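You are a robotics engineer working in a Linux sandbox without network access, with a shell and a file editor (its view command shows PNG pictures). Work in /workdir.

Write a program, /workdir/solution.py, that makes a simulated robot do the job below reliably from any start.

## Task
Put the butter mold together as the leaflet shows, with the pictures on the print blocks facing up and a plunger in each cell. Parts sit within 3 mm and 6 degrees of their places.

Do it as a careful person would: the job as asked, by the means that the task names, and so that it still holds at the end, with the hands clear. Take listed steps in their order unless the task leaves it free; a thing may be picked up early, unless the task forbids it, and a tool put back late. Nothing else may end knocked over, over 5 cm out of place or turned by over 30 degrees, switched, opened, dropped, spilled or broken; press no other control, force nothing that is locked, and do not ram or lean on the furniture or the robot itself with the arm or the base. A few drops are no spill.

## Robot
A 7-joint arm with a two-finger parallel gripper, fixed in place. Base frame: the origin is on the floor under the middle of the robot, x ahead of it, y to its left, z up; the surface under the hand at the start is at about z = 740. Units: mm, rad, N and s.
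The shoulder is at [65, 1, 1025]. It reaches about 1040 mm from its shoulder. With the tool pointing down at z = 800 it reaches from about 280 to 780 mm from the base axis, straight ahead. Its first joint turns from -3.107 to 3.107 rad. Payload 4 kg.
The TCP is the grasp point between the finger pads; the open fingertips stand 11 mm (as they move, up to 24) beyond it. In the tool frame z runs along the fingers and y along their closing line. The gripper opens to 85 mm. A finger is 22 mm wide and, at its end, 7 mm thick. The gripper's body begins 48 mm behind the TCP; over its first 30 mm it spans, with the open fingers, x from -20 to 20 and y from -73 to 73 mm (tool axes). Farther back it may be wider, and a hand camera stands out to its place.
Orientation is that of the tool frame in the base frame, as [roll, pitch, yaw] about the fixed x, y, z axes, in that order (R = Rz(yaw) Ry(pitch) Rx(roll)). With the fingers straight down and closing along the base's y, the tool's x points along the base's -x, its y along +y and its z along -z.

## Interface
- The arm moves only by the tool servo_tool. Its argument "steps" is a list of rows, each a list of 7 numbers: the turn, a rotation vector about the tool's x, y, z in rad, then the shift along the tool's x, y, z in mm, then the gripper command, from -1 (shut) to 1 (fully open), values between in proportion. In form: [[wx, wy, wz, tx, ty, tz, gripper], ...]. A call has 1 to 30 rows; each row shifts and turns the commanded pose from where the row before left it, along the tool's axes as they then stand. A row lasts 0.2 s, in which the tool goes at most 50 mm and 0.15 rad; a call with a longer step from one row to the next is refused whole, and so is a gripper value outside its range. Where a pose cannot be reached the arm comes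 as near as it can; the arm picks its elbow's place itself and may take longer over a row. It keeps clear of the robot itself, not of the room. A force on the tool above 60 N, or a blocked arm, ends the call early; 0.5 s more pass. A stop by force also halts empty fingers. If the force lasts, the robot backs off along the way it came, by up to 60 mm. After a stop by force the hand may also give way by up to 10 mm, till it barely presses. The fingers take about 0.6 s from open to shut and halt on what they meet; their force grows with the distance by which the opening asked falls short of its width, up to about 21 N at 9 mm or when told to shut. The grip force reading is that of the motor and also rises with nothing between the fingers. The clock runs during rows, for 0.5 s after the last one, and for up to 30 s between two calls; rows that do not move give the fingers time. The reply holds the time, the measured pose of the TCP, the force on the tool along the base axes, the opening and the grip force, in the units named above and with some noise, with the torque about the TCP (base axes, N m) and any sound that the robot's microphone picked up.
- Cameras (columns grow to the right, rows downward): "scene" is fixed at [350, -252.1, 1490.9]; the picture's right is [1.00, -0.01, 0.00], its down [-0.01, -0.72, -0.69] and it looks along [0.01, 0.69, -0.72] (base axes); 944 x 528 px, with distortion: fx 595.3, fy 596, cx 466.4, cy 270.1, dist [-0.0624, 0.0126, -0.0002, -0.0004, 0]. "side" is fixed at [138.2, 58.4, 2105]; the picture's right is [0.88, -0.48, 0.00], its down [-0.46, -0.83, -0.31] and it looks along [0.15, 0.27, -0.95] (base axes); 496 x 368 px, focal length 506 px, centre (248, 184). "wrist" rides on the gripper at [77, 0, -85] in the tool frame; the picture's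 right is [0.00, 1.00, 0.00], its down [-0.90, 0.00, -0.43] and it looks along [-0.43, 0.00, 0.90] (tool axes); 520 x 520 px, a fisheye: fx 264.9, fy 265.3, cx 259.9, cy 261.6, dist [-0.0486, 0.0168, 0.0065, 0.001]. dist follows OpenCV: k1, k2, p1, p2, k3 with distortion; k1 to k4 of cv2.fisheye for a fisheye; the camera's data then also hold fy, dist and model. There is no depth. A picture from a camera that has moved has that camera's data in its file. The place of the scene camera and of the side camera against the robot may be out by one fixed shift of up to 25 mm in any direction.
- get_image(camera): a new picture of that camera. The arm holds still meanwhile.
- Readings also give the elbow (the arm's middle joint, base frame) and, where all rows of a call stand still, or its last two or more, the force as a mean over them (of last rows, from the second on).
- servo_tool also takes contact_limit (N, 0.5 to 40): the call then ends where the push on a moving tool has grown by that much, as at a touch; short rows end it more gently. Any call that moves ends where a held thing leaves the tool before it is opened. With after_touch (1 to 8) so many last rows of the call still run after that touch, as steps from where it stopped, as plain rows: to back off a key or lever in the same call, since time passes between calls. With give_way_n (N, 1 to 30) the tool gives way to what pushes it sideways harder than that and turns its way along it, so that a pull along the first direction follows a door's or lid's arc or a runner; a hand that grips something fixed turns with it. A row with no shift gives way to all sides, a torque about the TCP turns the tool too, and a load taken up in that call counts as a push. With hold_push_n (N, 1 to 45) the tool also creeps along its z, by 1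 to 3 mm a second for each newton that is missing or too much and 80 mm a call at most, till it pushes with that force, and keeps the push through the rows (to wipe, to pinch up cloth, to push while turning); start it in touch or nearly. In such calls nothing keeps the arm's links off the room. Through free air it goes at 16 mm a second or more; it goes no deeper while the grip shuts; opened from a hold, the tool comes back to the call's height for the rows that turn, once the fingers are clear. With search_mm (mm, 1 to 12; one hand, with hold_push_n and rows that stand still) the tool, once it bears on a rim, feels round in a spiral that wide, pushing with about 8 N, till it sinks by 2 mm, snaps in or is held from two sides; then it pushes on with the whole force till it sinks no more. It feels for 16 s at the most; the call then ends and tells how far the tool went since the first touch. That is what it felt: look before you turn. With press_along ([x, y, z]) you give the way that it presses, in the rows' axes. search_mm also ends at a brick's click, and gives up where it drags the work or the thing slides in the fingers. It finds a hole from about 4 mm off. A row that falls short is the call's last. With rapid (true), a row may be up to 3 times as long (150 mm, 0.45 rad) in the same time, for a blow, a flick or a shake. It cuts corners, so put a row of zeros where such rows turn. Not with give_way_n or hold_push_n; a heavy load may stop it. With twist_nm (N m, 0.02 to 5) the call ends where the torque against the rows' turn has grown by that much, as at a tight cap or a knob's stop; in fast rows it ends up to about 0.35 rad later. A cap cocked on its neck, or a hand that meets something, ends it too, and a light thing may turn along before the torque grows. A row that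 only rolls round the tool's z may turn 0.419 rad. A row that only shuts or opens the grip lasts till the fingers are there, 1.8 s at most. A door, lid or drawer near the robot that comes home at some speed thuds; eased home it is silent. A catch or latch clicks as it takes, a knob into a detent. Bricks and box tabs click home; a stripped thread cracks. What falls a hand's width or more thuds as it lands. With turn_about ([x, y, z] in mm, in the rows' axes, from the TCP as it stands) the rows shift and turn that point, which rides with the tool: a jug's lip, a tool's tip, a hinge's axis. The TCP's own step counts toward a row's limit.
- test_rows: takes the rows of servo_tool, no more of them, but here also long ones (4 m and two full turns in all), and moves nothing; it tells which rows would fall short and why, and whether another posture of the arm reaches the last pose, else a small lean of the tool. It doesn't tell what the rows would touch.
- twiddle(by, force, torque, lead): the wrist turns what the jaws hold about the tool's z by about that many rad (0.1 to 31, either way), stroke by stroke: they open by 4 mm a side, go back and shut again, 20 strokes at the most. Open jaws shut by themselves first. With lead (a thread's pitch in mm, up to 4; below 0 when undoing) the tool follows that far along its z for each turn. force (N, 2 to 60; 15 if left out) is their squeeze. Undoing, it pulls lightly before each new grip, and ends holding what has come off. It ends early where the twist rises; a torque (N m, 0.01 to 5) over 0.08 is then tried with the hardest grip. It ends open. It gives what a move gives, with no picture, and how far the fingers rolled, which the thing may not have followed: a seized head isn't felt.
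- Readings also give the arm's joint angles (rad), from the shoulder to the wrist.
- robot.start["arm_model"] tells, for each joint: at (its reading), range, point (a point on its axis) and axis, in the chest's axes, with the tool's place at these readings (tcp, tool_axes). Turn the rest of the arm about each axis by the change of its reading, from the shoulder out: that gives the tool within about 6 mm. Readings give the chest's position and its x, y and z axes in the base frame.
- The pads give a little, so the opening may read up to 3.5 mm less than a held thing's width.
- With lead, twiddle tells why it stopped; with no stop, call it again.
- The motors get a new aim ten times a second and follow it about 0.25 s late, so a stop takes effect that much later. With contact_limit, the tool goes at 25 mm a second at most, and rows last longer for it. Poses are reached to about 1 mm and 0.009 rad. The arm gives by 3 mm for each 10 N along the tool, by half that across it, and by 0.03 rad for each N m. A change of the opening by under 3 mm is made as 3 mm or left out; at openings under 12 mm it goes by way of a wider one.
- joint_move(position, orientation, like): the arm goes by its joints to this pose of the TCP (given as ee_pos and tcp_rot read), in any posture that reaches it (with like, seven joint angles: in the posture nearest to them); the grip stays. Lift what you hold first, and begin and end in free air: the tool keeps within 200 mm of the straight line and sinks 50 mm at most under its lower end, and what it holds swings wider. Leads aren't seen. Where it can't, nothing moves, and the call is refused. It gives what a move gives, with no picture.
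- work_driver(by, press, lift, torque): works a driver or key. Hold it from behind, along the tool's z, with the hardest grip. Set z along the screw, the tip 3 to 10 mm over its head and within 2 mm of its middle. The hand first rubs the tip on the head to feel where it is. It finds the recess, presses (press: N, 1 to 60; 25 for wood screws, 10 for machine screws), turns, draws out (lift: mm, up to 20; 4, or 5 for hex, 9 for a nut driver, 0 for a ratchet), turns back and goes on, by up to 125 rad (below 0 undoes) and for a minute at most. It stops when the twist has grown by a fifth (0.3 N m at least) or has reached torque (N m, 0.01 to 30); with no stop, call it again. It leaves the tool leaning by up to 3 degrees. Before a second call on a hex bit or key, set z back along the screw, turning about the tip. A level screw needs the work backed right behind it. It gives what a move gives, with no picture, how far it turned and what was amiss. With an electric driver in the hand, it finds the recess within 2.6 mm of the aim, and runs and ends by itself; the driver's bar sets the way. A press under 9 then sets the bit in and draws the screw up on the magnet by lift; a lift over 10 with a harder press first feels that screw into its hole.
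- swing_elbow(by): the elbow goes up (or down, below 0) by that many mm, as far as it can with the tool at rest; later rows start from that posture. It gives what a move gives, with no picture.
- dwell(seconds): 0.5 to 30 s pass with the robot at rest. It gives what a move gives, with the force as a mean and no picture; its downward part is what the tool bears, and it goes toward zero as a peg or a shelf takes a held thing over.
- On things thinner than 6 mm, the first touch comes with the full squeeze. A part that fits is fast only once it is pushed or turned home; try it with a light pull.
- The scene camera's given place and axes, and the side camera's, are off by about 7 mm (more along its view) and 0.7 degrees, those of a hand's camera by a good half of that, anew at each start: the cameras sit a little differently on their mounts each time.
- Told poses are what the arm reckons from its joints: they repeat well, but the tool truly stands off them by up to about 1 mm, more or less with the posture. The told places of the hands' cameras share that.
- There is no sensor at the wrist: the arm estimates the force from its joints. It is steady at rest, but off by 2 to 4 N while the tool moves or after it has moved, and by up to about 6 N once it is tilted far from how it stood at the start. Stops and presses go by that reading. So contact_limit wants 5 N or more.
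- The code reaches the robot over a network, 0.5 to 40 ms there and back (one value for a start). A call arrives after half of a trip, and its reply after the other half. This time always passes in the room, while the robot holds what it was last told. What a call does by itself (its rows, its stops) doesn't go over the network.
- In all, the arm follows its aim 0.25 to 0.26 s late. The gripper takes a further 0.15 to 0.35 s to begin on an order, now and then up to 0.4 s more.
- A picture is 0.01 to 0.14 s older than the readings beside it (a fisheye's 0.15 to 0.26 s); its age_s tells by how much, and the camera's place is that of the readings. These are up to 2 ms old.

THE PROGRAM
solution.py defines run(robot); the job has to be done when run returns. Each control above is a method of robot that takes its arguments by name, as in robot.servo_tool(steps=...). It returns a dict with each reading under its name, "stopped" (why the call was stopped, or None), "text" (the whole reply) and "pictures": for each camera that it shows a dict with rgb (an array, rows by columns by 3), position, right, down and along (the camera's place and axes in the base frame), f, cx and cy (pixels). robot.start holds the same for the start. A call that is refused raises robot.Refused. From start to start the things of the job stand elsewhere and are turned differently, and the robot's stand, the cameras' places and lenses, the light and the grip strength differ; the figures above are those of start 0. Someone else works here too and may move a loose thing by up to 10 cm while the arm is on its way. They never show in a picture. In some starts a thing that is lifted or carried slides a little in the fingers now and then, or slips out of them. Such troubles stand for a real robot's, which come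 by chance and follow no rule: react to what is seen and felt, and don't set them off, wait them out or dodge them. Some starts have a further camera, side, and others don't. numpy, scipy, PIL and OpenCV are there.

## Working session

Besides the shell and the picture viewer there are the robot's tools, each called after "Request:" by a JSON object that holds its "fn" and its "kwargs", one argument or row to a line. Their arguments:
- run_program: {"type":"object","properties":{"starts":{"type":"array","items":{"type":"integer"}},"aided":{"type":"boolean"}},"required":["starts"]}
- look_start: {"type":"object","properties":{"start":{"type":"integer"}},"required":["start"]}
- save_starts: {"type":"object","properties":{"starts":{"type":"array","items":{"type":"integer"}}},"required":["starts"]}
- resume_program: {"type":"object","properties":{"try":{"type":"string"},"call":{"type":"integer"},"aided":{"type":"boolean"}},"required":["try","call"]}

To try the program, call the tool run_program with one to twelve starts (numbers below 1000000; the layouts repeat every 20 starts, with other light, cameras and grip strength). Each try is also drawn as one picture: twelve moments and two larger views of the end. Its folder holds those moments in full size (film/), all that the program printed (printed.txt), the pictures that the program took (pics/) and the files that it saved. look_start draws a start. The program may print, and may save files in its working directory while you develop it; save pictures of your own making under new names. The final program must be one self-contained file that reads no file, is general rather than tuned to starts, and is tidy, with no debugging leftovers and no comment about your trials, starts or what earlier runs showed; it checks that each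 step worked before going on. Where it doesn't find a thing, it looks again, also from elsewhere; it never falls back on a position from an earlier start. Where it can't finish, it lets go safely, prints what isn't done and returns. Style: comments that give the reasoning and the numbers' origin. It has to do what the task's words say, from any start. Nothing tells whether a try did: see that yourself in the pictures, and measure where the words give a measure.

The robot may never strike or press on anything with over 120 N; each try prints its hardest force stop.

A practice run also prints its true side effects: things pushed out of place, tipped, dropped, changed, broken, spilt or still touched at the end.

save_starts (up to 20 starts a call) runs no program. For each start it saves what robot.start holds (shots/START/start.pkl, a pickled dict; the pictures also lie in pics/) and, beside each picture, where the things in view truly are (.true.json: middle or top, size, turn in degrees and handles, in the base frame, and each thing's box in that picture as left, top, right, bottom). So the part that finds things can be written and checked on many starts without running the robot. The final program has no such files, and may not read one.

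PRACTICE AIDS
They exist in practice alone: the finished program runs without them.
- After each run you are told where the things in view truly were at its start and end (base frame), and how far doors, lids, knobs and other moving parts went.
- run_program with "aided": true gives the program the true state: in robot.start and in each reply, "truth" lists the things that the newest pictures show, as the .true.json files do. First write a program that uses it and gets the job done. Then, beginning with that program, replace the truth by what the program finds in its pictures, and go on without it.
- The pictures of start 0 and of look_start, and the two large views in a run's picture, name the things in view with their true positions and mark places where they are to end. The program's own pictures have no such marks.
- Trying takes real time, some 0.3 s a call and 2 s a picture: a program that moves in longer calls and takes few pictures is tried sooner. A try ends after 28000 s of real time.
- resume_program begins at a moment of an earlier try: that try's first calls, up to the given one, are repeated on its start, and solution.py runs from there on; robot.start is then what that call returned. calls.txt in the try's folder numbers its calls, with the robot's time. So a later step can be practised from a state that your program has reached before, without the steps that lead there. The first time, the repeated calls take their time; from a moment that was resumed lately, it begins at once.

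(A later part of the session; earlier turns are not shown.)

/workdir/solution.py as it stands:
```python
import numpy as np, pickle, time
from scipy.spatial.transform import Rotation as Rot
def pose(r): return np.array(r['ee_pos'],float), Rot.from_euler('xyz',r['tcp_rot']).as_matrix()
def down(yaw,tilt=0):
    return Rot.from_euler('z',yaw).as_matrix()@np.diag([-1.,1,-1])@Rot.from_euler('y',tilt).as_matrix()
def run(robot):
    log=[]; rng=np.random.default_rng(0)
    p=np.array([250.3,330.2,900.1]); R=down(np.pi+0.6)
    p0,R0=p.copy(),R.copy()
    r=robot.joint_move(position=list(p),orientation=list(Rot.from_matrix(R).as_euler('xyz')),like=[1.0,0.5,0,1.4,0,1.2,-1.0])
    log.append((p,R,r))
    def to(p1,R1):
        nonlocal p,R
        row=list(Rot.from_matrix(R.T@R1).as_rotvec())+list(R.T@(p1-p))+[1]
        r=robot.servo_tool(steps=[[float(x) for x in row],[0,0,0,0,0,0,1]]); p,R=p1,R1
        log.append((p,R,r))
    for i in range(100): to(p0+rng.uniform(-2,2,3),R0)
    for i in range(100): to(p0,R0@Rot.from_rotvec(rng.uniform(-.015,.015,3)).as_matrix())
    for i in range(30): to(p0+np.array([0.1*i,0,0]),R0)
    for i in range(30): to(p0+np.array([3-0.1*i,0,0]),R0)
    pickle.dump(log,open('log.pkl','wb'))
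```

View /workdir/v/t.png

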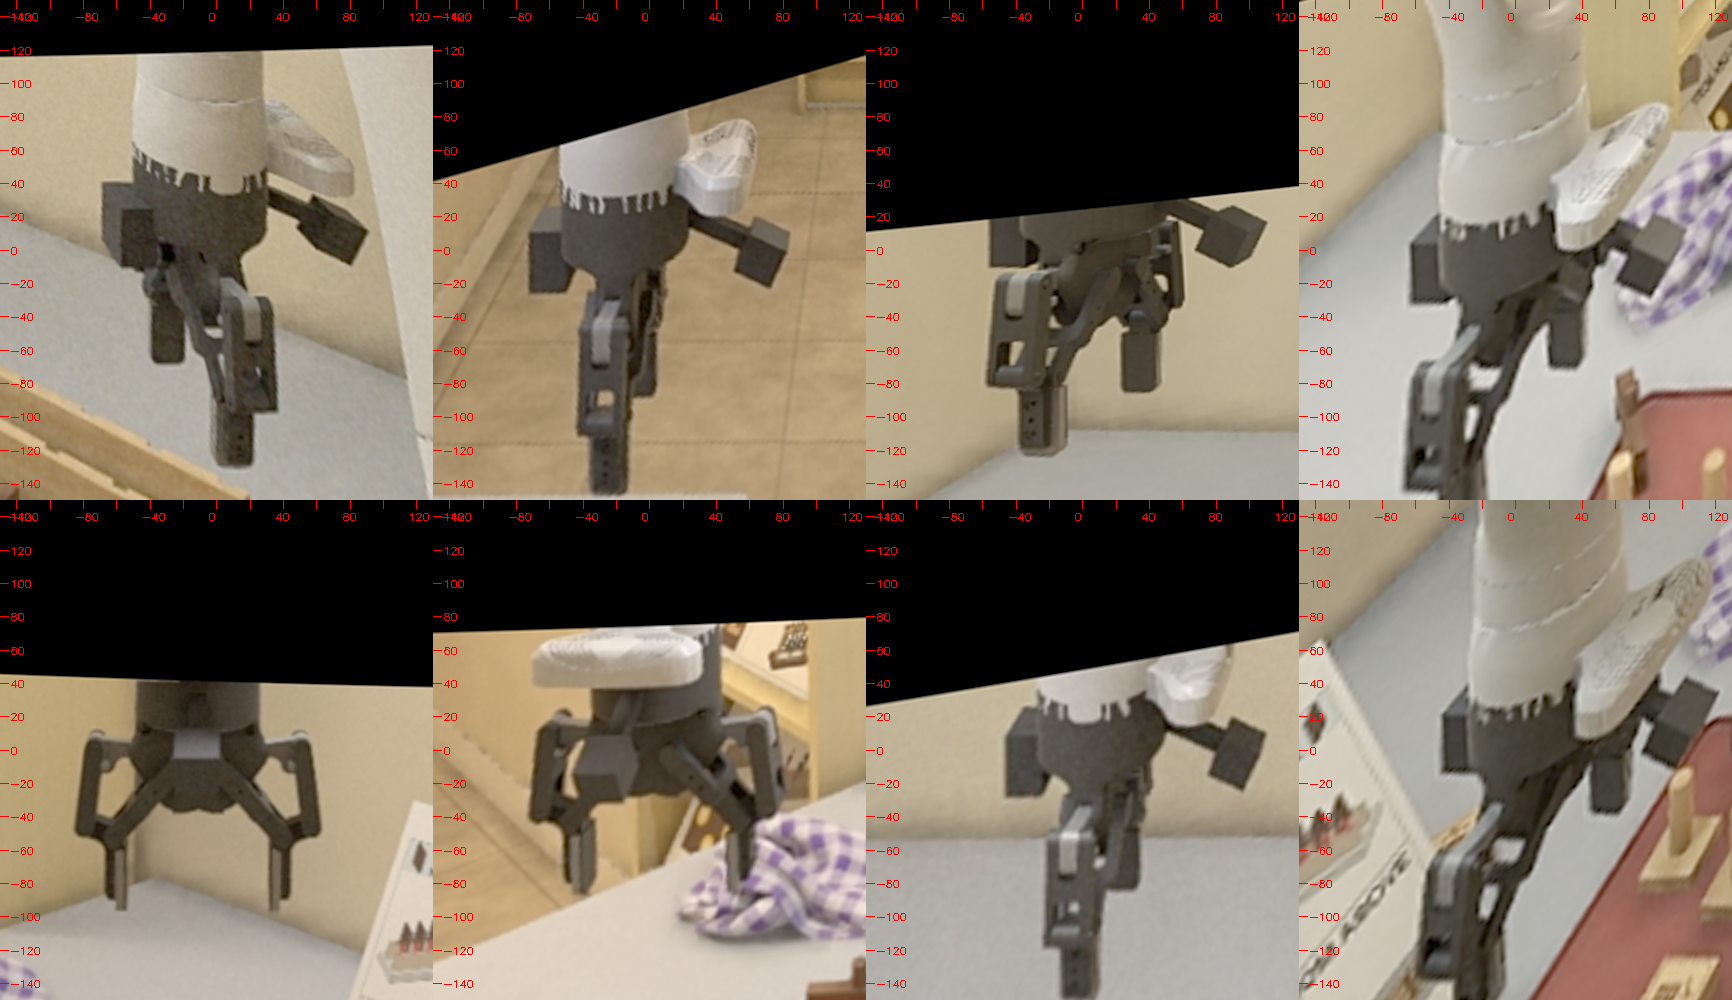

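```bash
mkdir -p /workdir/src; cd /workdir; cat > src/10_geom.py <<'EOF'


# ---------------------------------------------------------------- poses

def turn(rotvec):
    return cv2.Rodrigues(np.asarray(rotvec, float))[0]


def rotvec_of(R):
    return Rotation.from_matrix(R).as_rotvec()


def frame(p=(0, 0, 0), R=None):
    T = np.eye(4)
    T[:3, 3] = p
    if R is not None:
        T[:3, :3] = R
    return T


def flat(x, y, z, yaw=0.0):
    """The pose of a thing that stands level."""
    return frame((x, y, z), turn((0, 0, yaw)))


def apply(T, points):
    return np.asarray(points, float) @ T[:3, :3].T + T[:3, 3]


def inverse(T):
    return frame(-T[:3, :3].T @ T[:3, 3], T[:3, :3].T)


def shifted(T, shift):
    """T moved along the axes of the frame that it is given in."""
    return frame(T[:3, 3] + shift, T[:3, :3])


def stepped(T, step):
    """T moved by step[:3] and turned by step[3:] in its own axes."""
    return T @ frame(step[:3], turn(step[3:]))


def yaw_of(T):
    return np.arctan2(T[1, 0], T[0, 0])


def tilt_of(T):
    return np.arccos(np.clip(T[2, 2], -1, 1))


def wrap(angle, period=2 * np.pi):
    return (angle + period / 2) % period - period / 2


def hand_pose(p, heading, lean=0.0):
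    """Fingers down, the camera's side towards heading; lean swings the tips that way."""
    return frame(p, turn((0, 0, heading)) @ np.diag([1.0, -1, -1]) @ turn((0, lean, 0)))


def box(x0, x1, y0, y1, z0, z1):
    return [[min(x0, x1), min(y0, y1), z0], [max(x0, x1), max(y0, y1), z1]]


def box_distance(points, boxes):
    """Distance of each point from the nearest box, below zero inside it."""
    gap = np.maximum(boxes[:, 0] - points[:, None], points[:, None] - boxes[:, 1])
    return (np.linalg.norm(np.maximum(gap, 0), axis=2) + np.minimum(gap.max(2), 0)).min(1)


def blocked(points, eye, boxes):
    """Which of the sight lines from the points to the eye pass through a box."""
    way = eye - points
    way[np.abs(way) < 1e-9] = 1e-9
    a = (boxes[:, 0] - points[:, None]) / way[:, None]
    b = (boxes[:, 1] - points[:, None]) / way[:, None]
    enter, leave = np.minimum(a, b).max(2), np.maximum(a, b).min(2)
    return ((leave > np.maximum(enter, 0)) & (enter < 1)).any(1)
EOF
cat > src/00_head.py <<'EOF'
import itertools

import cv2
import numpy as np
from scipy.spatial.transform import Rotation
EOF
cat > src/30_arm.py <<'EOF'


# ---------------------------------------------------------------- the arm

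class Arm:
    """Moves the tool to poses in the base frame and keeps the newest readings."""

    def __init__(self, robot):
        self.robot = robot
        self.read(robot.start)
        self.aim = self.pose
        self.grip = 1.0
        model = robot.start["arm_model"]
        points = np.array(model["point"]) + robot.start["chest position"]
        self.shoulder = np.array([points[0, 0], points[0, 1], points[1, 2]])
        self.upper = np.linalg.norm(points[3] - points[1])
        self.fore = np.linalg.norm(points[5] - points[3])
        self.hand = np.linalg.norm(np.array(model["tcp"]) - model["point"][5])

    def read(self, reply):
        self.reply = reply
        self.pose = frame(reply["ee_pos"], Rotation.from_euler("xyz", reply["tcp_rot"]).as_matrix())
        self.width = reply["gripper_width"]

    def bearing(self, p):
        return np.arctan2(p[1] - self.shoulder[1], p[0] - self.shoulder[0])

    def joints(self, T):
        """The joint angles for T with the elbow straight up, or None beyond the reach."""
        wrist = T[:3, 3] - self.hand * T[:3, 2]
        way = wrist - self.shoulder
        far = np.linalg.norm(way)
        bend = (far ** 2 - self.upper ** 2 - self.fore ** 2) / (2 * self.upper * self.fore)
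        if abs(bend) > 1:
            return None
        q1, q4 = self.bearing(wrist), np.arccos(bend)
        q2 = np.arccos(way[2] / far) - np.arctan2(self.fore * np.sin(q4), self.upper + self.fore * bend)
        M = (turn((0, 0, q1)) @ turn((0, q2 + q4, 0))).T @ T[:3, :3]
        q5, q6 = np.arctan2(M[1, 2], M[0, 2]), np.arccos(np.clip(M[2, 2], -1, 1))
        q7 = wrap(np.pi - np.arctan2(M[2, 1], -M[2, 0]))
        return np.array([q1, q2, 0, q4, -q5, q6, q7])

    def reaches(self, T):
        """Within reach, and clear of the stretched elbow, the straight wrist and the wrist's stop."""
        q = self.joints(T)
        return q is not None and 0.45 < q[3] < 2.4 and 0.15 < q[5] < 1.95 and abs(q[4]) < 1.3 and abs(q[6]) < 2.85

    def path(self, start, goal, speed=1.0):
        """Poses a row apart along a straight line, eased at both ends.

        The wrist turns the way round that does not cross its stop, which lies where the
        camera points at the robot.
        """
        headings = [np.arctan2(T[0, 1], -T[1, 1]) for T in (start, goal)]
        wrists = [wrap(h - self.bearing(T[:3, 3])) for h, T in zip(headings, (start, goal))]
        swing = wrists[1] - wrists[0] + wrap(self.bearing(goal[:3, 3]) - self.bearing(start[:3, 3]))
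        lean = rotvec_of((turn((0, 0, swing)) @ start[:3, :3]).T @ goal[:3, :3])
        shift = goal[:3, 3] - start[:3, 3]
        # The easing peaks at 1.5 times the mean step; a row takes 50 mm and 0.15 rad at most.
        rows = max(np.linalg.norm(shift) / 32, (abs(swing) + np.linalg.norm(lean)) / 0.095)
        s = np.linspace(0, 1, int(rows / speed) + 2)[1:]
        return [frame(start[:3, 3] + u * shift, turn((0, 0, u * swing)) @ start[:3, :3] @ turn(u * lean))
                for u in s * s * (3 - 2 * s)]

    def follow(self, poses, **options):
        """Runs through the poses, one a row. Returns why it stopped early, or None."""
        for first in range(0, len(poses), 30):
            rows = []
            for T in poses[first:first + 30]:
                step = inverse(self.aim) @ T
                rows.append([float(v) for v in (*rotvec_of(step[:3, :3]), *step[:3, 3], self.grip)])
                self.aim = T
            self.read(self.robot.servo_tool(steps=rows, **options))
            if self.reply["stopped"] or np.linalg.norm(self.pose[:3, 3] - self.aim[:3, 3]) > 4:
                self.aim = self.pose
                return self.reply["stopped"] or "fell short"
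        return None

    def move(self, *goals, speed=1.0):
        """Goes through the goals and rests for two rows, so that a picture shows the end pose."""
        poses = [self.aim]
        for goal in goals:
            poses += self.path(poses[-1], goal, speed)
        return self.follow(poses[1:] + poses[-1:] * 2)

    def set_opening(self, width):
        self.grip = float(np.clip(width / 42.5 - 1, -1, 1))
        self.follow([self.aim])

    def unfold(self, T):
        """Goes to T by the joints, into the posture with the elbow up."""
        self.read(self.robot.joint_move(
            position=[float(v) for v in T[:3, 3]],
            orientation=[float(v) for v in Rotation.from_matrix(T[:3, :3]).as_euler("xyz")],
            like=[float(v) for v in self.joints(T)]))
        self.aim = self.pose
EOF
cat > dev/footer.py <<'EOF'


# ======== development only: record every call
import pickle as _pk, time as _tm, traceback as _tb
_run = run
class _Rec:
    def __init__(s, r): s._r = r; s.start = r.start; s.Refused = r.Refused; s.log = [("start", {}, s._pack(r.start))]
    def _pack(s, o):
        o = dict(o)
        if o.get("pictures"):
            o["pictures"] = {c: {**p, "rgb": cv2.imencode(".png", p["rgb"])[1]} for c, p in o["pictures"].items()}
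        return o
    def __getattr__(s, n):
        f = getattr(s._r, n)
        def g(**k):
            o = f(**k); s.log.append((n, k, s._pack(o))); return o
        return g
REC = None
def run(robot):
    global REC
    REC = _Rec(robot); t = _tm.time(); c = _tm.process_time()
    np.set_printoptions(precision=2, suppress=True, linewidth=200)
    try: _run(REC)
    finally:
        _pk.dump(REC.log, open("log.pkl", "wb"))
        open("time.txt", "w").write("%.0f s real, %.0f s cpu\n" % (_tm.time() - t, _tm.process_time() - c))
EOF
cat > dev/collect.py <<'EOF'

def run(robot):
    a=Arm(robot); T=robot.start['truth']
    g=lambda n:[t for t in T if n in t['name']]
    def look(p,h,lean=0):
        G=hand_pose(p,h,lean)
        if not a.reaches(G): print('skip',p,h); return
        r=a.move(G); robot.get_image(camera='wrist')
        q=np.array(a.reply['joint angles'])
        if r or np.abs(q-a.joints(G)).max()>0.3: print(r,q,a.joints(G))
    def at(c,h,z,lean=0,back=0):
        look(np.array([c[0]-back*np.cos(h),c[1]-back*np.sin(h),z]),h,lean)
    b=np.array(g('base')[0]['centre']); by=np.radians(g('base')[0]['yaw']); az=a.bearing(b)
    u=np.array([np.cos(az),np.sin(az),0])
    a.unfold(hand_pose([*(b-80*u)[:2],1050],az))
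    robot.get_image(camera='wrist')
    for dh in (0,1.4,2.7,-1.4,-2.7): at(b,az+dh,900,0,40)
    at(b,az-1.4,880,0.3,0); at(b,az+1.4,880,0.3,0); at(b,az+1.4,880,-0.25,70)
    ex=np.array([np.cos(by),np.sin(by),0])
    for k in range(4):
        h=by+k*np.pi/2
        at(b,h,820,0,20)
    h=by+np.pi/2 if abs(wrap(by+np.pi/2-az))<2.8 else by-np.pi/2
    for s in (-1,1): at(b+s*100*ex,h,810,0,20)
    at(b,h,950)
    c=np.mean([t['centre'] for t in g('divider')],0); y=np.radians(g('divider')[0]['yaw']); ex=np.array([np.cos(y),np.sin(y),0]); ey=np.array([-ex[1],ex[0],0])
    at(c,y,950,0,80)
    for s in (-1,0):
        for h in (y,y+np.pi/2,y-np.pi/2):
            for off in (0,100): at(c+s*100*ex+off*ey,h,845,0,10)
    at(c,y,950,0,80)
    c=np.mean([t['centre'] for t in g('plunger')+g('clamp')],0); az=a.bearing(c)
    at(b,a.bearing(b),1000,0,100)
    for dh in (0,1.5,-1.5): at(c,az+dh,930,0,0)
    for t in g('clamp')+g('plunger')[:1]:
        y=np.radians(t['yaw'])
        for k in range(4): at(t['centre'],y+k*np.pi/2+(0.5 if k>1 else 0),845,0,-15)
    at(c,az,950)
EOF
cat src/00_head.py src/10_geom.py src/30_arm.py dev/collect.py dev/footer.py > solution.py
```

```text
(no output)
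```

Request:
{"fn": "run_program", "kwargs": {
  "starts": [0,5,12],
  "aided": true
}}

```text
start 0: the program ran to its end; ended at 221 s after 100 calls; force stops 0; side effects: none; picture: runs/005_start0/film.png
truly, at the start (base frame, mm): marble mold base middle [281.0, 454.0, 752.0], turned 1.0 degrees; print block middle [360.0, 209.0, 754.0], turned -42.0 degrees; print block middle [408.0, 261.0, 754.0], turned -42.0 degrees; print block middle [455.0, 312.0, 754.0], turned -42.0 degrees; print block middle [674.0, 396.0, 750.0], turned 118.0 degrees; grooved side board middle [-9.0, 739.0, 775.0], turned 45.0 degrees; grooved side board middle [33.0, 697.0, 775.0], turned 45.0 degrees; mold divider middle [13.0, 562.0, 777.0], turned 45.0 degrees; mold divider middle [52.0, 601.0, 777.0], turned 45.0 degrees; mold divider middle [90.0, 640.0, 777.0], turned 45.0 degrees; mold divider middle [129.0, 680.0, 777.0], turned 45.0 degrees; mold divider middle [168.0, 719.0, 777.0], turned 45.0 degrees; mold clamp middle [655.0, 303.0, 767.0], turned -134.0 degrees; mold clamp middle [568.0, 228.0, 771.0], turned 164.0 degrees; butter plunger middle [418.0, 156.0, 780.0], turned -42.0 degrees; butter plunger middle [471.0, 235.0, 780.0], turned -155.0 degrees
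truly, at the end (base frame, mm): marble mold base middle [281.0, 454.0, 752.0], turned 1.0 degrees; print block middle [360.0, 209.0, 754.0], turned -42.0 degrees; print block middle [408.0, 261.0, 754.0], turned -42.0 degrees; print block middle [455.0, 312.0, 754.0], turned -42.0 degrees; print block middle [674.0, 396.0, 750.0], turned 118.0 degrees; grooved side board middle [-9.0, 739.0, 775.0], turned 45.0 degrees; grooved side board middle [33.0, 697.0, 775.0], turned 45.0 degrees; mold divider middle [13.0, 562.0, 777.0], turned 45.0 degrees; mold divider middle [52.0, 601.0, 777.0], turned 45.0 degrees; mold divider middle [90.0, 640.0, 777.0], turned 45.0 degrees; mold divider middle [129.0, 680.0, 777.0], turned 45.0 degrees; mold divider middle [168.0, 719.0, 777.0], turned 45.0 degrees; mold clamp middle [655.0, 303.0, 767.0], turned -134.0 degrees; mold clamp middle [568.0, 228.0, 771.0], turned 164.0 degrees; butter plunger middle [418.0, 156.0, 780.0], turned -42.0 degrees; butter plunger middle [471.0, 235.0, 780.0], turned -155.0 degrees
 0.74  0.77 -0.65  1.36  0.47  1.17  2.38] [ 1.09  0.67  0.    1.38 -0.    1.09  2.73]
None [ 1.44  0.6   0.39  1.55 -0.25  1.04 -1.27] [ 1.2   0.59  0.    1.54 -0.    1.02 -1.48]
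None [ 1.54  0.75  0.71  1.39 -0.49  1.19 -2.35] [ 1.15  0.67  0.    1.38 -0.    1.09 -2.73]
None [ 1.62  0.66  0.52  1.6  -0.01  0.92 -1.48] [ 1.3   0.63  0.    1.59  0.37  0.96 -1.8 ]
None [ 0.49  0.76 -0.75  1.57  0.24  0.93  1.29] [ 0.94  0.63  0.    1.59 -0.37  0.96  1.8 ]
None [ 0.85  0.69 -0.45  1.54  0.59  1.11  0.98] [1.13 0.64 0.   1.55 0.29 1.02 1.23]
None [ 0.88  0.71 -0.35  1.67  0.31  0.81  0.22] [ 1.1   0.68  0.    1.67 -0.    0.79  0.49]
None [ 0.67  0.87 -0.74  1.55  0.67  0.99  1.54] [ 1.08  0.73  0.    1.57 -0.    0.84  2.08]
None [ 1.42  0.78  0.49  1.55 -0.43  0.92 -2.34] [ 1.14  0.74  0.    1.54 -0.    0.86 -2.69]
None [ 1.06  0.68 -0.36  1.81  0.34  0.72 -0.02] [ 1.3   0.64  0.    1.82 -0.    0.68  0.29]
None [ 0.72  0.83 -0.38  1.46  0.35  0.92  0.38] [ 0.94  0.79  0.    1.47 -0.    0.88  0.65]
None [ 0.85  0.59 -0.44  1.43  0.26  1.19  0.26] [ 1.12  0.54  0.    1.44 -0.    1.16  0.47]
None [ 1.33  0.87 -0.57  1.33  0.49  1.08  0.38] [ 1.63  0.79  0.    1.35 -0.    1.01  0.73]
None [ 1.52  1.03 -0.55  0.94  0.48  1.28  0.37] [ 1.73  0.97  0.    0.95 -0.    1.22  0.62]
skip [ 12.62 704.04 845.  ] 0.7853981633974483
None [ 1.31  1.01 -0.5   0.99  0.44  1.24  0.6 ] [ 1.51  0.95  0.    1.   -0.    1.2   0.84]
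None [ 1.52  1.22 -0.47  0.46  0.44  1.51  0.62] [ 1.62  1.2   0.    0.45 -0.    1.49  0.74]
skip [ 12.62 718.18 845.  ] -0.7853981633974483
None [ 1.45  0.76 -0.34  1.08  0.24  1.34 -0.98] [ 1.62  0.73  0.    1.1  -0.    1.32 -0.83]
None [ 0.79  0.31 -0.43  1.68  0.14  1.19 -0.14] [ 1.12  0.28  0.    1.69 -0.    1.18  0.  ]
None [ 0.14  0.66 -0.55  1.4   0.36  1.18  1.22] [ 0.46  0.6   0.    1.41 -0.    1.13  1.5 ]
None [ 0.64  1.03  0.49  0.89 -0.43  1.31 -2.59] [ 0.46  1.    0.    0.88 -0.    1.26 -2.8 ]
None [ 0.31  1.06 -0.49  0.85  0.43  1.31  2.18] [ 0.49  1.01  0.    0.86 -0.    1.27  2.39]
None [ 0.15  0.81 -0.51  1.42  0.43  1.02  2.1 ] [ 0.44  0.75  0.    1.42 -0.    0.97  2.42]
None [ 0.77  0.82  0.68  1.44 -0.55  1.07 -1.83] [ 0.4   0.75  0.    1.42 -0.    0.97 -2.25]
None [ 0.68  0.5   0.43  1.98 -0.3   0.72 -0.81] [ 0.38  0.49  0.    1.96 -0.    0.69 -1.11]
None [ 0.02  0.53 -0.57  2.01  0.43  0.72  2.05] [ 0.43  0.46  0.    2.02 -0.    0.66  2.47]
None [ 0.9   0.53  0.73  2.04 -0.51  0.76 -1.67] [ 0.38  0.46  0.    2.01 -0.    0.67 -2.18]

start 5: the program ran to its end; ended at 193 s after 95 calls; force stops 0; side effects: none; picture: runs/005_start5/film.png
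truly, at the start (base frame, mm): marble mold base middle [523.0, -68.0, 752.0], turned 83.0 degrees; print block middle [363.0, -315.0, 754.0], turned -90.0 degrees; print block middle [433.0, -315.0, 754.0], turned -90.0 degrees; print block middle [503.0, -315.0, 754.0], turned -90.0 degrees; print block middle [756.0, -389.0, 750.0], turned 162.0 degrees; grooved side board middle [483.0, 337.0, 775.0], turned -3.0 degrees; grooved side board middle [479.0, 277.0, 775.0], turned -3.0 degrees; mold divider middle [365.0, 204.0, 777.0], turned -3.0 degrees; mold divider middle [420.0, 201.0, 777.0], turned -3.0 degrees; mold divider middle [474.0, 197.0, 777.0], turned -3.0 degrees; mold divider middle [529.0, 194.0, 777.0], turned -3.0 degrees; mold divider middle [584.0, 191.0, 777.0], turned -3.0 degrees; mold clamp middle [486.0, -496.0, 771.0], turned -89.0 degrees; mold clamp middle [533.0, -465.0, 771.0], turned -90.0 degrees; butter plunger middle [363.0, -393.0, 780.0], turned -90.0 degrees; butter plunger middle [433.0, -393.0, 780.0], turned -90.0 degrees
truly, at the end (base frame, mm): marble mold base middle [523.0, -68.0, 752.0], turned 83.0 degrees; print block middle [363.0, -315.0, 754.0], turned -90.0 degrees; print block middle [433.0, -315.0, 754.0], turned -90.0 degrees; print block middle [503.0, -315.0, 754.0], turned -90.0 degrees; print block middle [756.0, -389.0, 750.0], turned 162.0 degrees; grooved side board middle [483.0, 337.0, 775.0], turned -3.0 degrees; grooved side board middle [479.0, 277.0, 775.0], turned -3.0 degrees; mold divider middle [365.0, 204.0, 777.0], turned -3.0 degrees; mold divider middle [420.0, 201.0, 777.0], turned -3.0 degrees; mold divider middle [474.0, 197.0, 777.0], turned -3.0 degrees; mold divider middle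 [529.0, 194.0, 777.0], turned -3.0 degrees; mold divider middle [584.0, 191.0, 777.0], turned -3.0 degrees; mold clamp middle [486.0, -496.0, 771.0], turned -89.0 degrees; mold clamp middle [533.0, -465.0, 771.0], turned -90.0 degrees; butter plunger middle [363.0, -393.0, 780.0], turned -90.0 degrees; butter plunger middle [433.0, -393.0, 780.0], turned -90.0 degrees
None [-0.45  0.54 -0.33  1.67  0.21  0.97  1.29] [-0.23  0.51  0.    1.68 -0.    0.95  1.49]
None [-0.57  0.69 -0.66  1.51  0.46  1.09  2.37] [-0.18  0.6   0.    1.52 -0.    1.02  2.73]
None [ 0.2   0.53  0.39  1.69 -0.24  0.97 -1.26] [-0.06  0.51  0.    1.68 -0.    0.95 -1.49]
None [ 0.32  0.67  0.72  1.54 -0.47  1.11 -2.33] [-0.11  0.6   0.    1.52 -0.    1.02 -2.73]
None [ 0.41  0.6   0.54  1.74  0.01  0.85 -1.5 ] [ 0.05  0.56  0.    1.72  0.39  0.9  -1.84]
None [-0.84  0.71 -0.8   1.71  0.25  0.87  1.28] [-0.34  0.56  0.    1.72 -0.39  0.9   1.84]
None [-0.45  0.62 -0.48  1.68  0.61  1.05  0.94] [-0.13  0.57  0.    1.69  0.3   0.95  1.2 ]
None [-0.58  0.75 -0.61  1.73  0.55  0.84  1.16] [-0.19  0.65  0.    1.74 -0.    0.75  1.64]
skip [542.85 -70.44 820.  ] 3.01941960595019
None [ 0.29  0.33 -0.33  1.82  0.13  1.01 -0.73] [ 0.54  0.3   0.    1.83 -0.    1.01 -0.59]
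None [ 0.35  0.46 -0.31  2.05  0.24  0.66 -0.88] [ 0.59  0.44  0.    2.06 -0.    0.64 -0.64]
None [ 0.02  0.57 -0.75  2.04  0.58  0.74  0.39] [ 0.55  0.44  0.    2.06 -0.    0.65  0.97]
None [ 0.27  0.67 -0.71  1.83  0.57  0.86  0.26] [ 0.74  0.55  0.    1.85 -0.    0.75  0.78]
None [ 0.24  0.6  -0.31  1.77  0.25  0.8  -0.73] [ 0.46  0.58  0.    1.79 -0.    0.78 -0.51]
None [-0.04  0.71 -0.72  1.76  0.59  0.9   0.57] [ 0.43  0.58  0.    1.77 -0.    0.79  1.09]
None [ 0.2   0.8  -0.69  1.56  0.58  0.99  0.46] [ 0.6   0.68  0.    1.57 -0.    0.89  0.92]
None [-0.59  0.79  0.55  1.13 -0.39  1.32 -1.24] [-0.84  0.75  0.    1.12 -0.    1.27 -1.5 ]
None [-0.76  1.04  0.35  0.82 -0.31  1.32 -0.53] [-0.88  1.04  0.    0.8  -0.    1.3  -0.68]
skip [ 478.58 -482.96  845.  ] 2.0882496193148397
None [-0.68  1.03  0.55  0.92 -0.48  1.3  -1.49] [-0.88  0.99  0.    0.9  -0.    1.25 -1.74]
None [-0.69  1.07  0.35  0.75 -0.31  1.35 -0.65] [-0.79  1.07  0.    0.74 -0.    1.33 -0.78]
None [-0.91  1.02 -0.36  0.9   0.32  1.26  2.68] [-0.77  0.99  0.    0.91 -0.    1.24  2.84]
None [-0.59  1.06  0.6   0.87 -0.53  1.34 -1.59] [-0.8   1.02  0.    0.85 -0.    1.28 -1.84]
None [-0.7   0.69  0.38  1.59 -0.31  0.91 -0.38] [-0.93  0.68  0.    1.57 -0.    0.89 -0.64]
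skip [ 355.81 -379.84  845.  ] 2.0707963267948966
None [-0.54  0.72  0.67  1.65 -0.53  0.95 -1.24] [-0.94  0.65  0.    1.63 -0.    0.86 -1.7 ]

start 12: the program ran to its end; ended at 218 s after 100 calls; force stops 0; side effects: none; picture: runs/005_start12/film.png
truly, at the start (base frame, mm): marble mold base middle [482.0, -177.0, 752.0], turned -176.0 degrees; print block middle [353.0, -325.0, 754.0], turned -88.0 degrees; print block middle [423.0, -322.0, 754.0], turned -88.0 degrees; print block middle [493.0, -320.0, 754.0], turned -88.0 degrees; print block middle [563.0, -318.0, 754.0], turned -88.0 degrees; grooved side board middle [440.0, 313.0, 775.0], turned 10.0 degrees; grooved side board middle [451.0, 254.0, 775.0], turned 10.0 degrees; mold divider middle [358.0, 156.0, 777.0], turned 10.0 degrees; mold divider middle [412.0, 166.0, 777.0], turned 10.0 degrees; mold divider middle [466.0, 176.0, 777.0], turned 10.0 degrees; mold divider middle [520.0, 186.0, 777.0], turned 10.0 degrees; mold divider middle [574.0, 196.0, 777.0], turned 10.0 degrees; mold clamp middle [369.0, -473.0, 771.0], turned 58.0 degrees; mold clamp middle [503.0, -481.0, 771.0], turned 128.0 degrees; butter plunger middle [355.0, -403.0, 780.0], turned -88.0 degrees; butter plunger middle [425.0, -400.0, 780.0], turned -88.0 degrees
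truly, at the end (base frame, mm): marble mold base middle [482.0, -177.0, 752.0], turned -176.0 degrees; print block middle [353.0, -325.0, 754.0], turned -88.0 degrees; print block middle [423.0, -322.0, 754.0], turned -88.0 degrees; print block middle [493.0, -320.0, 754.0], turned -88.0 degrees; print block middle [563.0, -318.0, 754.0], turned -88.0 degrees; grooved side board middle [440.0, 313.0, 775.0], turned 10.0 degrees; grooved side board middle [451.0, 254.0, 775.0], turned 10.0 degrees; mold divider middle [358.0, 156.0, 777.0], turned 10.0 degrees; mold divider middle [412.0, 166.0, 777.0], turned 10.0 degrees; mold divider middle [466.0, 176.0, 777.0], turned 10.0 degrees; mold divider middle [520.0, 186.0, 777.0], turned 10.0 degrees; mold divider middle [574.0, 196.0, 777.0], turned 10.0 degrees; mold clamp middle [369.0, -473.0, 771.0], turned 58.0 degrees; mold clamp middle [503.0, -481.0, 771.0], turned 128.0 degrees; butter plunger middle [355.0, -403.0, 780.0], turned -88.0 degrees; butter plunger middle [425.0, -400.0, 780.0], turned -88.0 degrees
1  0.41  1.72 -0.24  0.96 -1.27] [-0.31  0.49  0.    1.71 -0.    0.94 -1.49]
None [ 0.09  0.66  0.74  1.58 -0.48  1.09 -2.33] [-0.36  0.57  0.    1.56 -0.    1.   -2.73]
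None [ 0.17  0.58  0.56  1.77  0.    0.84 -1.5 ] [-0.2   0.54  0.    1.76  0.39  0.89 -1.86]
None [-1.1   0.69 -0.79  1.74  0.23  0.85  1.3 ] [-0.6   0.54  0.    1.76 -0.39  0.89  1.86]
None [-0.7   0.6  -0.47  1.72  0.59  1.03  0.94] [-0.38  0.55  0.    1.73  0.31  0.93  1.19]
None [-0.07  0.7   0.49  1.73 -0.42  0.82 -2.32] [-0.38  0.66  0.    1.72 -0.    0.76 -2.69]
None [-0.68  0.65 -0.39  1.83  0.35  0.74  0.17] [-0.42  0.6   0.    1.84 -0.    0.69  0.49]
None [-0.92  0.81 -0.79  1.73  0.71  0.91  1.46] [-0.44  0.65  0.    1.75 -0.    0.75  2.08]
None [ 0.07  0.29 -0.49  1.89  0.16  1.   -0.46] [ 0.46  0.25  0.    1.91 -0.    0.99 -0.28]
None [ 0.17  0.43 -0.41  2.14  0.29  0.63 -0.61] [ 0.48  0.39  0.    2.16 -0.    0.6  -0.31]
None [ 0.45  0.5  -0.39  2.    0.29  0.69 -0.85] [ 0.74  0.46  0.    2.02 -0.    0.66 -0.56]
None [-0.17  0.56 -0.85  2.11  0.64  0.74  0.64] [ 0.45  0.4   0.    2.14 -0.    0.61  1.3 ]
None [ 0.13  0.63 -0.83  1.99  0.64  0.81  0.42] [ 0.7   0.46  0.    2.01 -0.    0.67  1.04]
None [ 0.13  0.59 -0.41  1.83  0.32  0.78 -0.53] [ 0.41  0.55  0.    1.85 -0.    0.75 -0.24]
None [ 0.37  0.65 -0.39  1.72  0.31  0.84 -0.72] [ 0.62  0.6   0.    1.73 -0.    0.81 -0.45]
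None [-0.14  0.72 -0.81  1.8   0.65  0.91  0.77] [ 0.39  0.56  0.    1.82 -0.    0.76  1.36]
None [ 0.11  0.77 -0.8   1.69  0.65  0.97  0.59] [ 0.6   0.61  0.    1.71 -0.    0.82  1.15]
None [ 0.15  0.28 -0.38  1.9   0.12  0.99 -0.41] [ 0.46  0.25  0.    1.91 -0.    0.99 -0.28]
None [-0.62  0.73  0.54  1.25 -0.37  1.26 -1.24] [-0.89  0.69  0.    1.23 -0.    1.22 -1.5 ]
None [-1.13  0.8  -0.3   1.36  0.26  1.02  1.79] [-0.97  0.78  0.    1.37 -0.    1.    1.98]
None [-0.55  0.89  0.87  1.42 -0.71  1.15 -2.17] [-1.    0.76  0.    1.4  -0.    0.98 -2.7 ]
None [-0.81  0.83  0.38  1.29 -0.3   1.07 -0.41] [-1.01  0.81  0.    1.29 -0.    1.04 -0.62]
skip [ 493.77 -469.18  845.  ] 2.234021442552742
None [-0.65  1.03  0.54  0.9  -0.47  1.31 -1.4 ] [-0.85  1.    0.    0.89 -0.    1.25 -1.63]
None [-0.69  0.71  0.45  1.57 -0.36  0.94 -0.28] [-0.96  0.69  0.    1.56 -0.    0.9  -0.58]
skip [ 347.35 -390.1   845.  ] 2.105702911834783
None [-0.53  0.75  0.74  1.62 -0.58  1.   -1.15] [-0.97  0.66  0.    1.61 -0.    0.87 -1.64]
None [-0.72  0.69  0.34  1.2  -0.22  1.28  0.15] [-0.89  0.68  0.    1.2  -0.    1.27  0.  ]
```

```bash
cd /workdir; cat runs/005*/time.txt; cat > dev/lib.py <<'EOF'
import glob,pickle,sys,os
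_src=''.join(open(f).read() for f in sorted(glob.glob('/workdir/src/*.py')))
exec(compile(_src,'/workdir/v/all.py','exec'))
open('/workdir/v/all.py','w').write(_src)
np.set_printoptions(precision=2,suppress=True,linewidth=200)
def load(run):
    """list of (call index, picture, last readings)"""
    L=pickle.load(open(f'/workdir/runs/{run}/log.pkl','rb')); out=[]; last=None
    for i,(n,k,o) in enumerate(L):
        if 'ee_pos' in o: last=o
        if o.get('pictures') and 'wrist' in o['pictures']:
            p=dict(o['pictures']['wrist']); p['rgb']=cv2.imdecode(p['rgb'],1); out.append((i,p,last))
    return out
def toolT(r): return frame(r['ee_pos'],Rotation.from_euler('xyz',r['tcp_rot']).as_matrix())
def camT(p):
    U,_,V=np.linalg.svd(np.array([p['right'],p['down'],p['along']],float).T); return frame(p['position'],U@V)
EOF
python3 -c "
exec(open('dev/lib.py').read())
for run in ('005_start0','005_start5'):
    P=load(run); A=[];B=[]
    for i,p,r in P:
        T=toolT(r); M=inverse(T)@camT(p); A.append(np.r_[M[:3,3],1000*rotvec_of(M[:3,:3])]); B.append(camT(p)[:3,3]-apply(T,[76.7,0,-84.5]))
    A=np.array(A);B=np.array(B); print(A.mean(0),A.std(0)); print(B.mean(0),B.std(0)); print(B[::3].T)
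"
```

```text
80 s real, 2 s cpu
79 s real, 2 s cpu
71 s real, 2 s cpu
[  77.      0.24  -84.37 -349.06 -348.37 1542.18] [0.8  0.86 0.19 1.49 1.23 0.52]
[ 1.15  0.37 -0.12] [0.18 0.2  0.2 ]
[[ 0.9   1.11  1.38  1.09  0.94  1.33  1.35  1.39  1.23  0.95  1.46  0.97  0.94  1.72  1.33  0.95]
 [ 0.41  0.35  0.27  0.36  0.37  0.56  0.47  0.49  0.54  0.12  0.61  0.2   0.46 -0.06  0.26  0.49]
 [-0.2  -0.2  -0.18 -0.2   0.01 -0.17 -0.32 -0.35 -0.37 -0.2  -0.17  0.22 -0.1  -0.25 -0.21 -0.5 ]]
[  76.85    0.26  -84.45 -349.18 -348.65 1543.01] [0.64 0.55 0.16 1.08 0.83 0.67]
[-0.26 -0.82 -0.04] [0.18 0.17 0.15]
[[-0.5  -0.19 -0.35 -0.36 -0.29 -0.27 -0.16 -0.1  -0.1  -0.26  0.   -0.41 -0.47 -0.09 -0.23]
 [-0.7  -0.73 -0.97 -0.75 -0.67 -0.72 -0.83 -0.95 -0.95 -1.02 -0.64 -1.   -1.04 -0.66 -0.65]
 [-0.2  -0.15 -0.15 -0.09  0.17 -0.11 -0.21 -0.05 -0.1   0.    0.   -0.05 -0.05  0.01 -0.25]]
```

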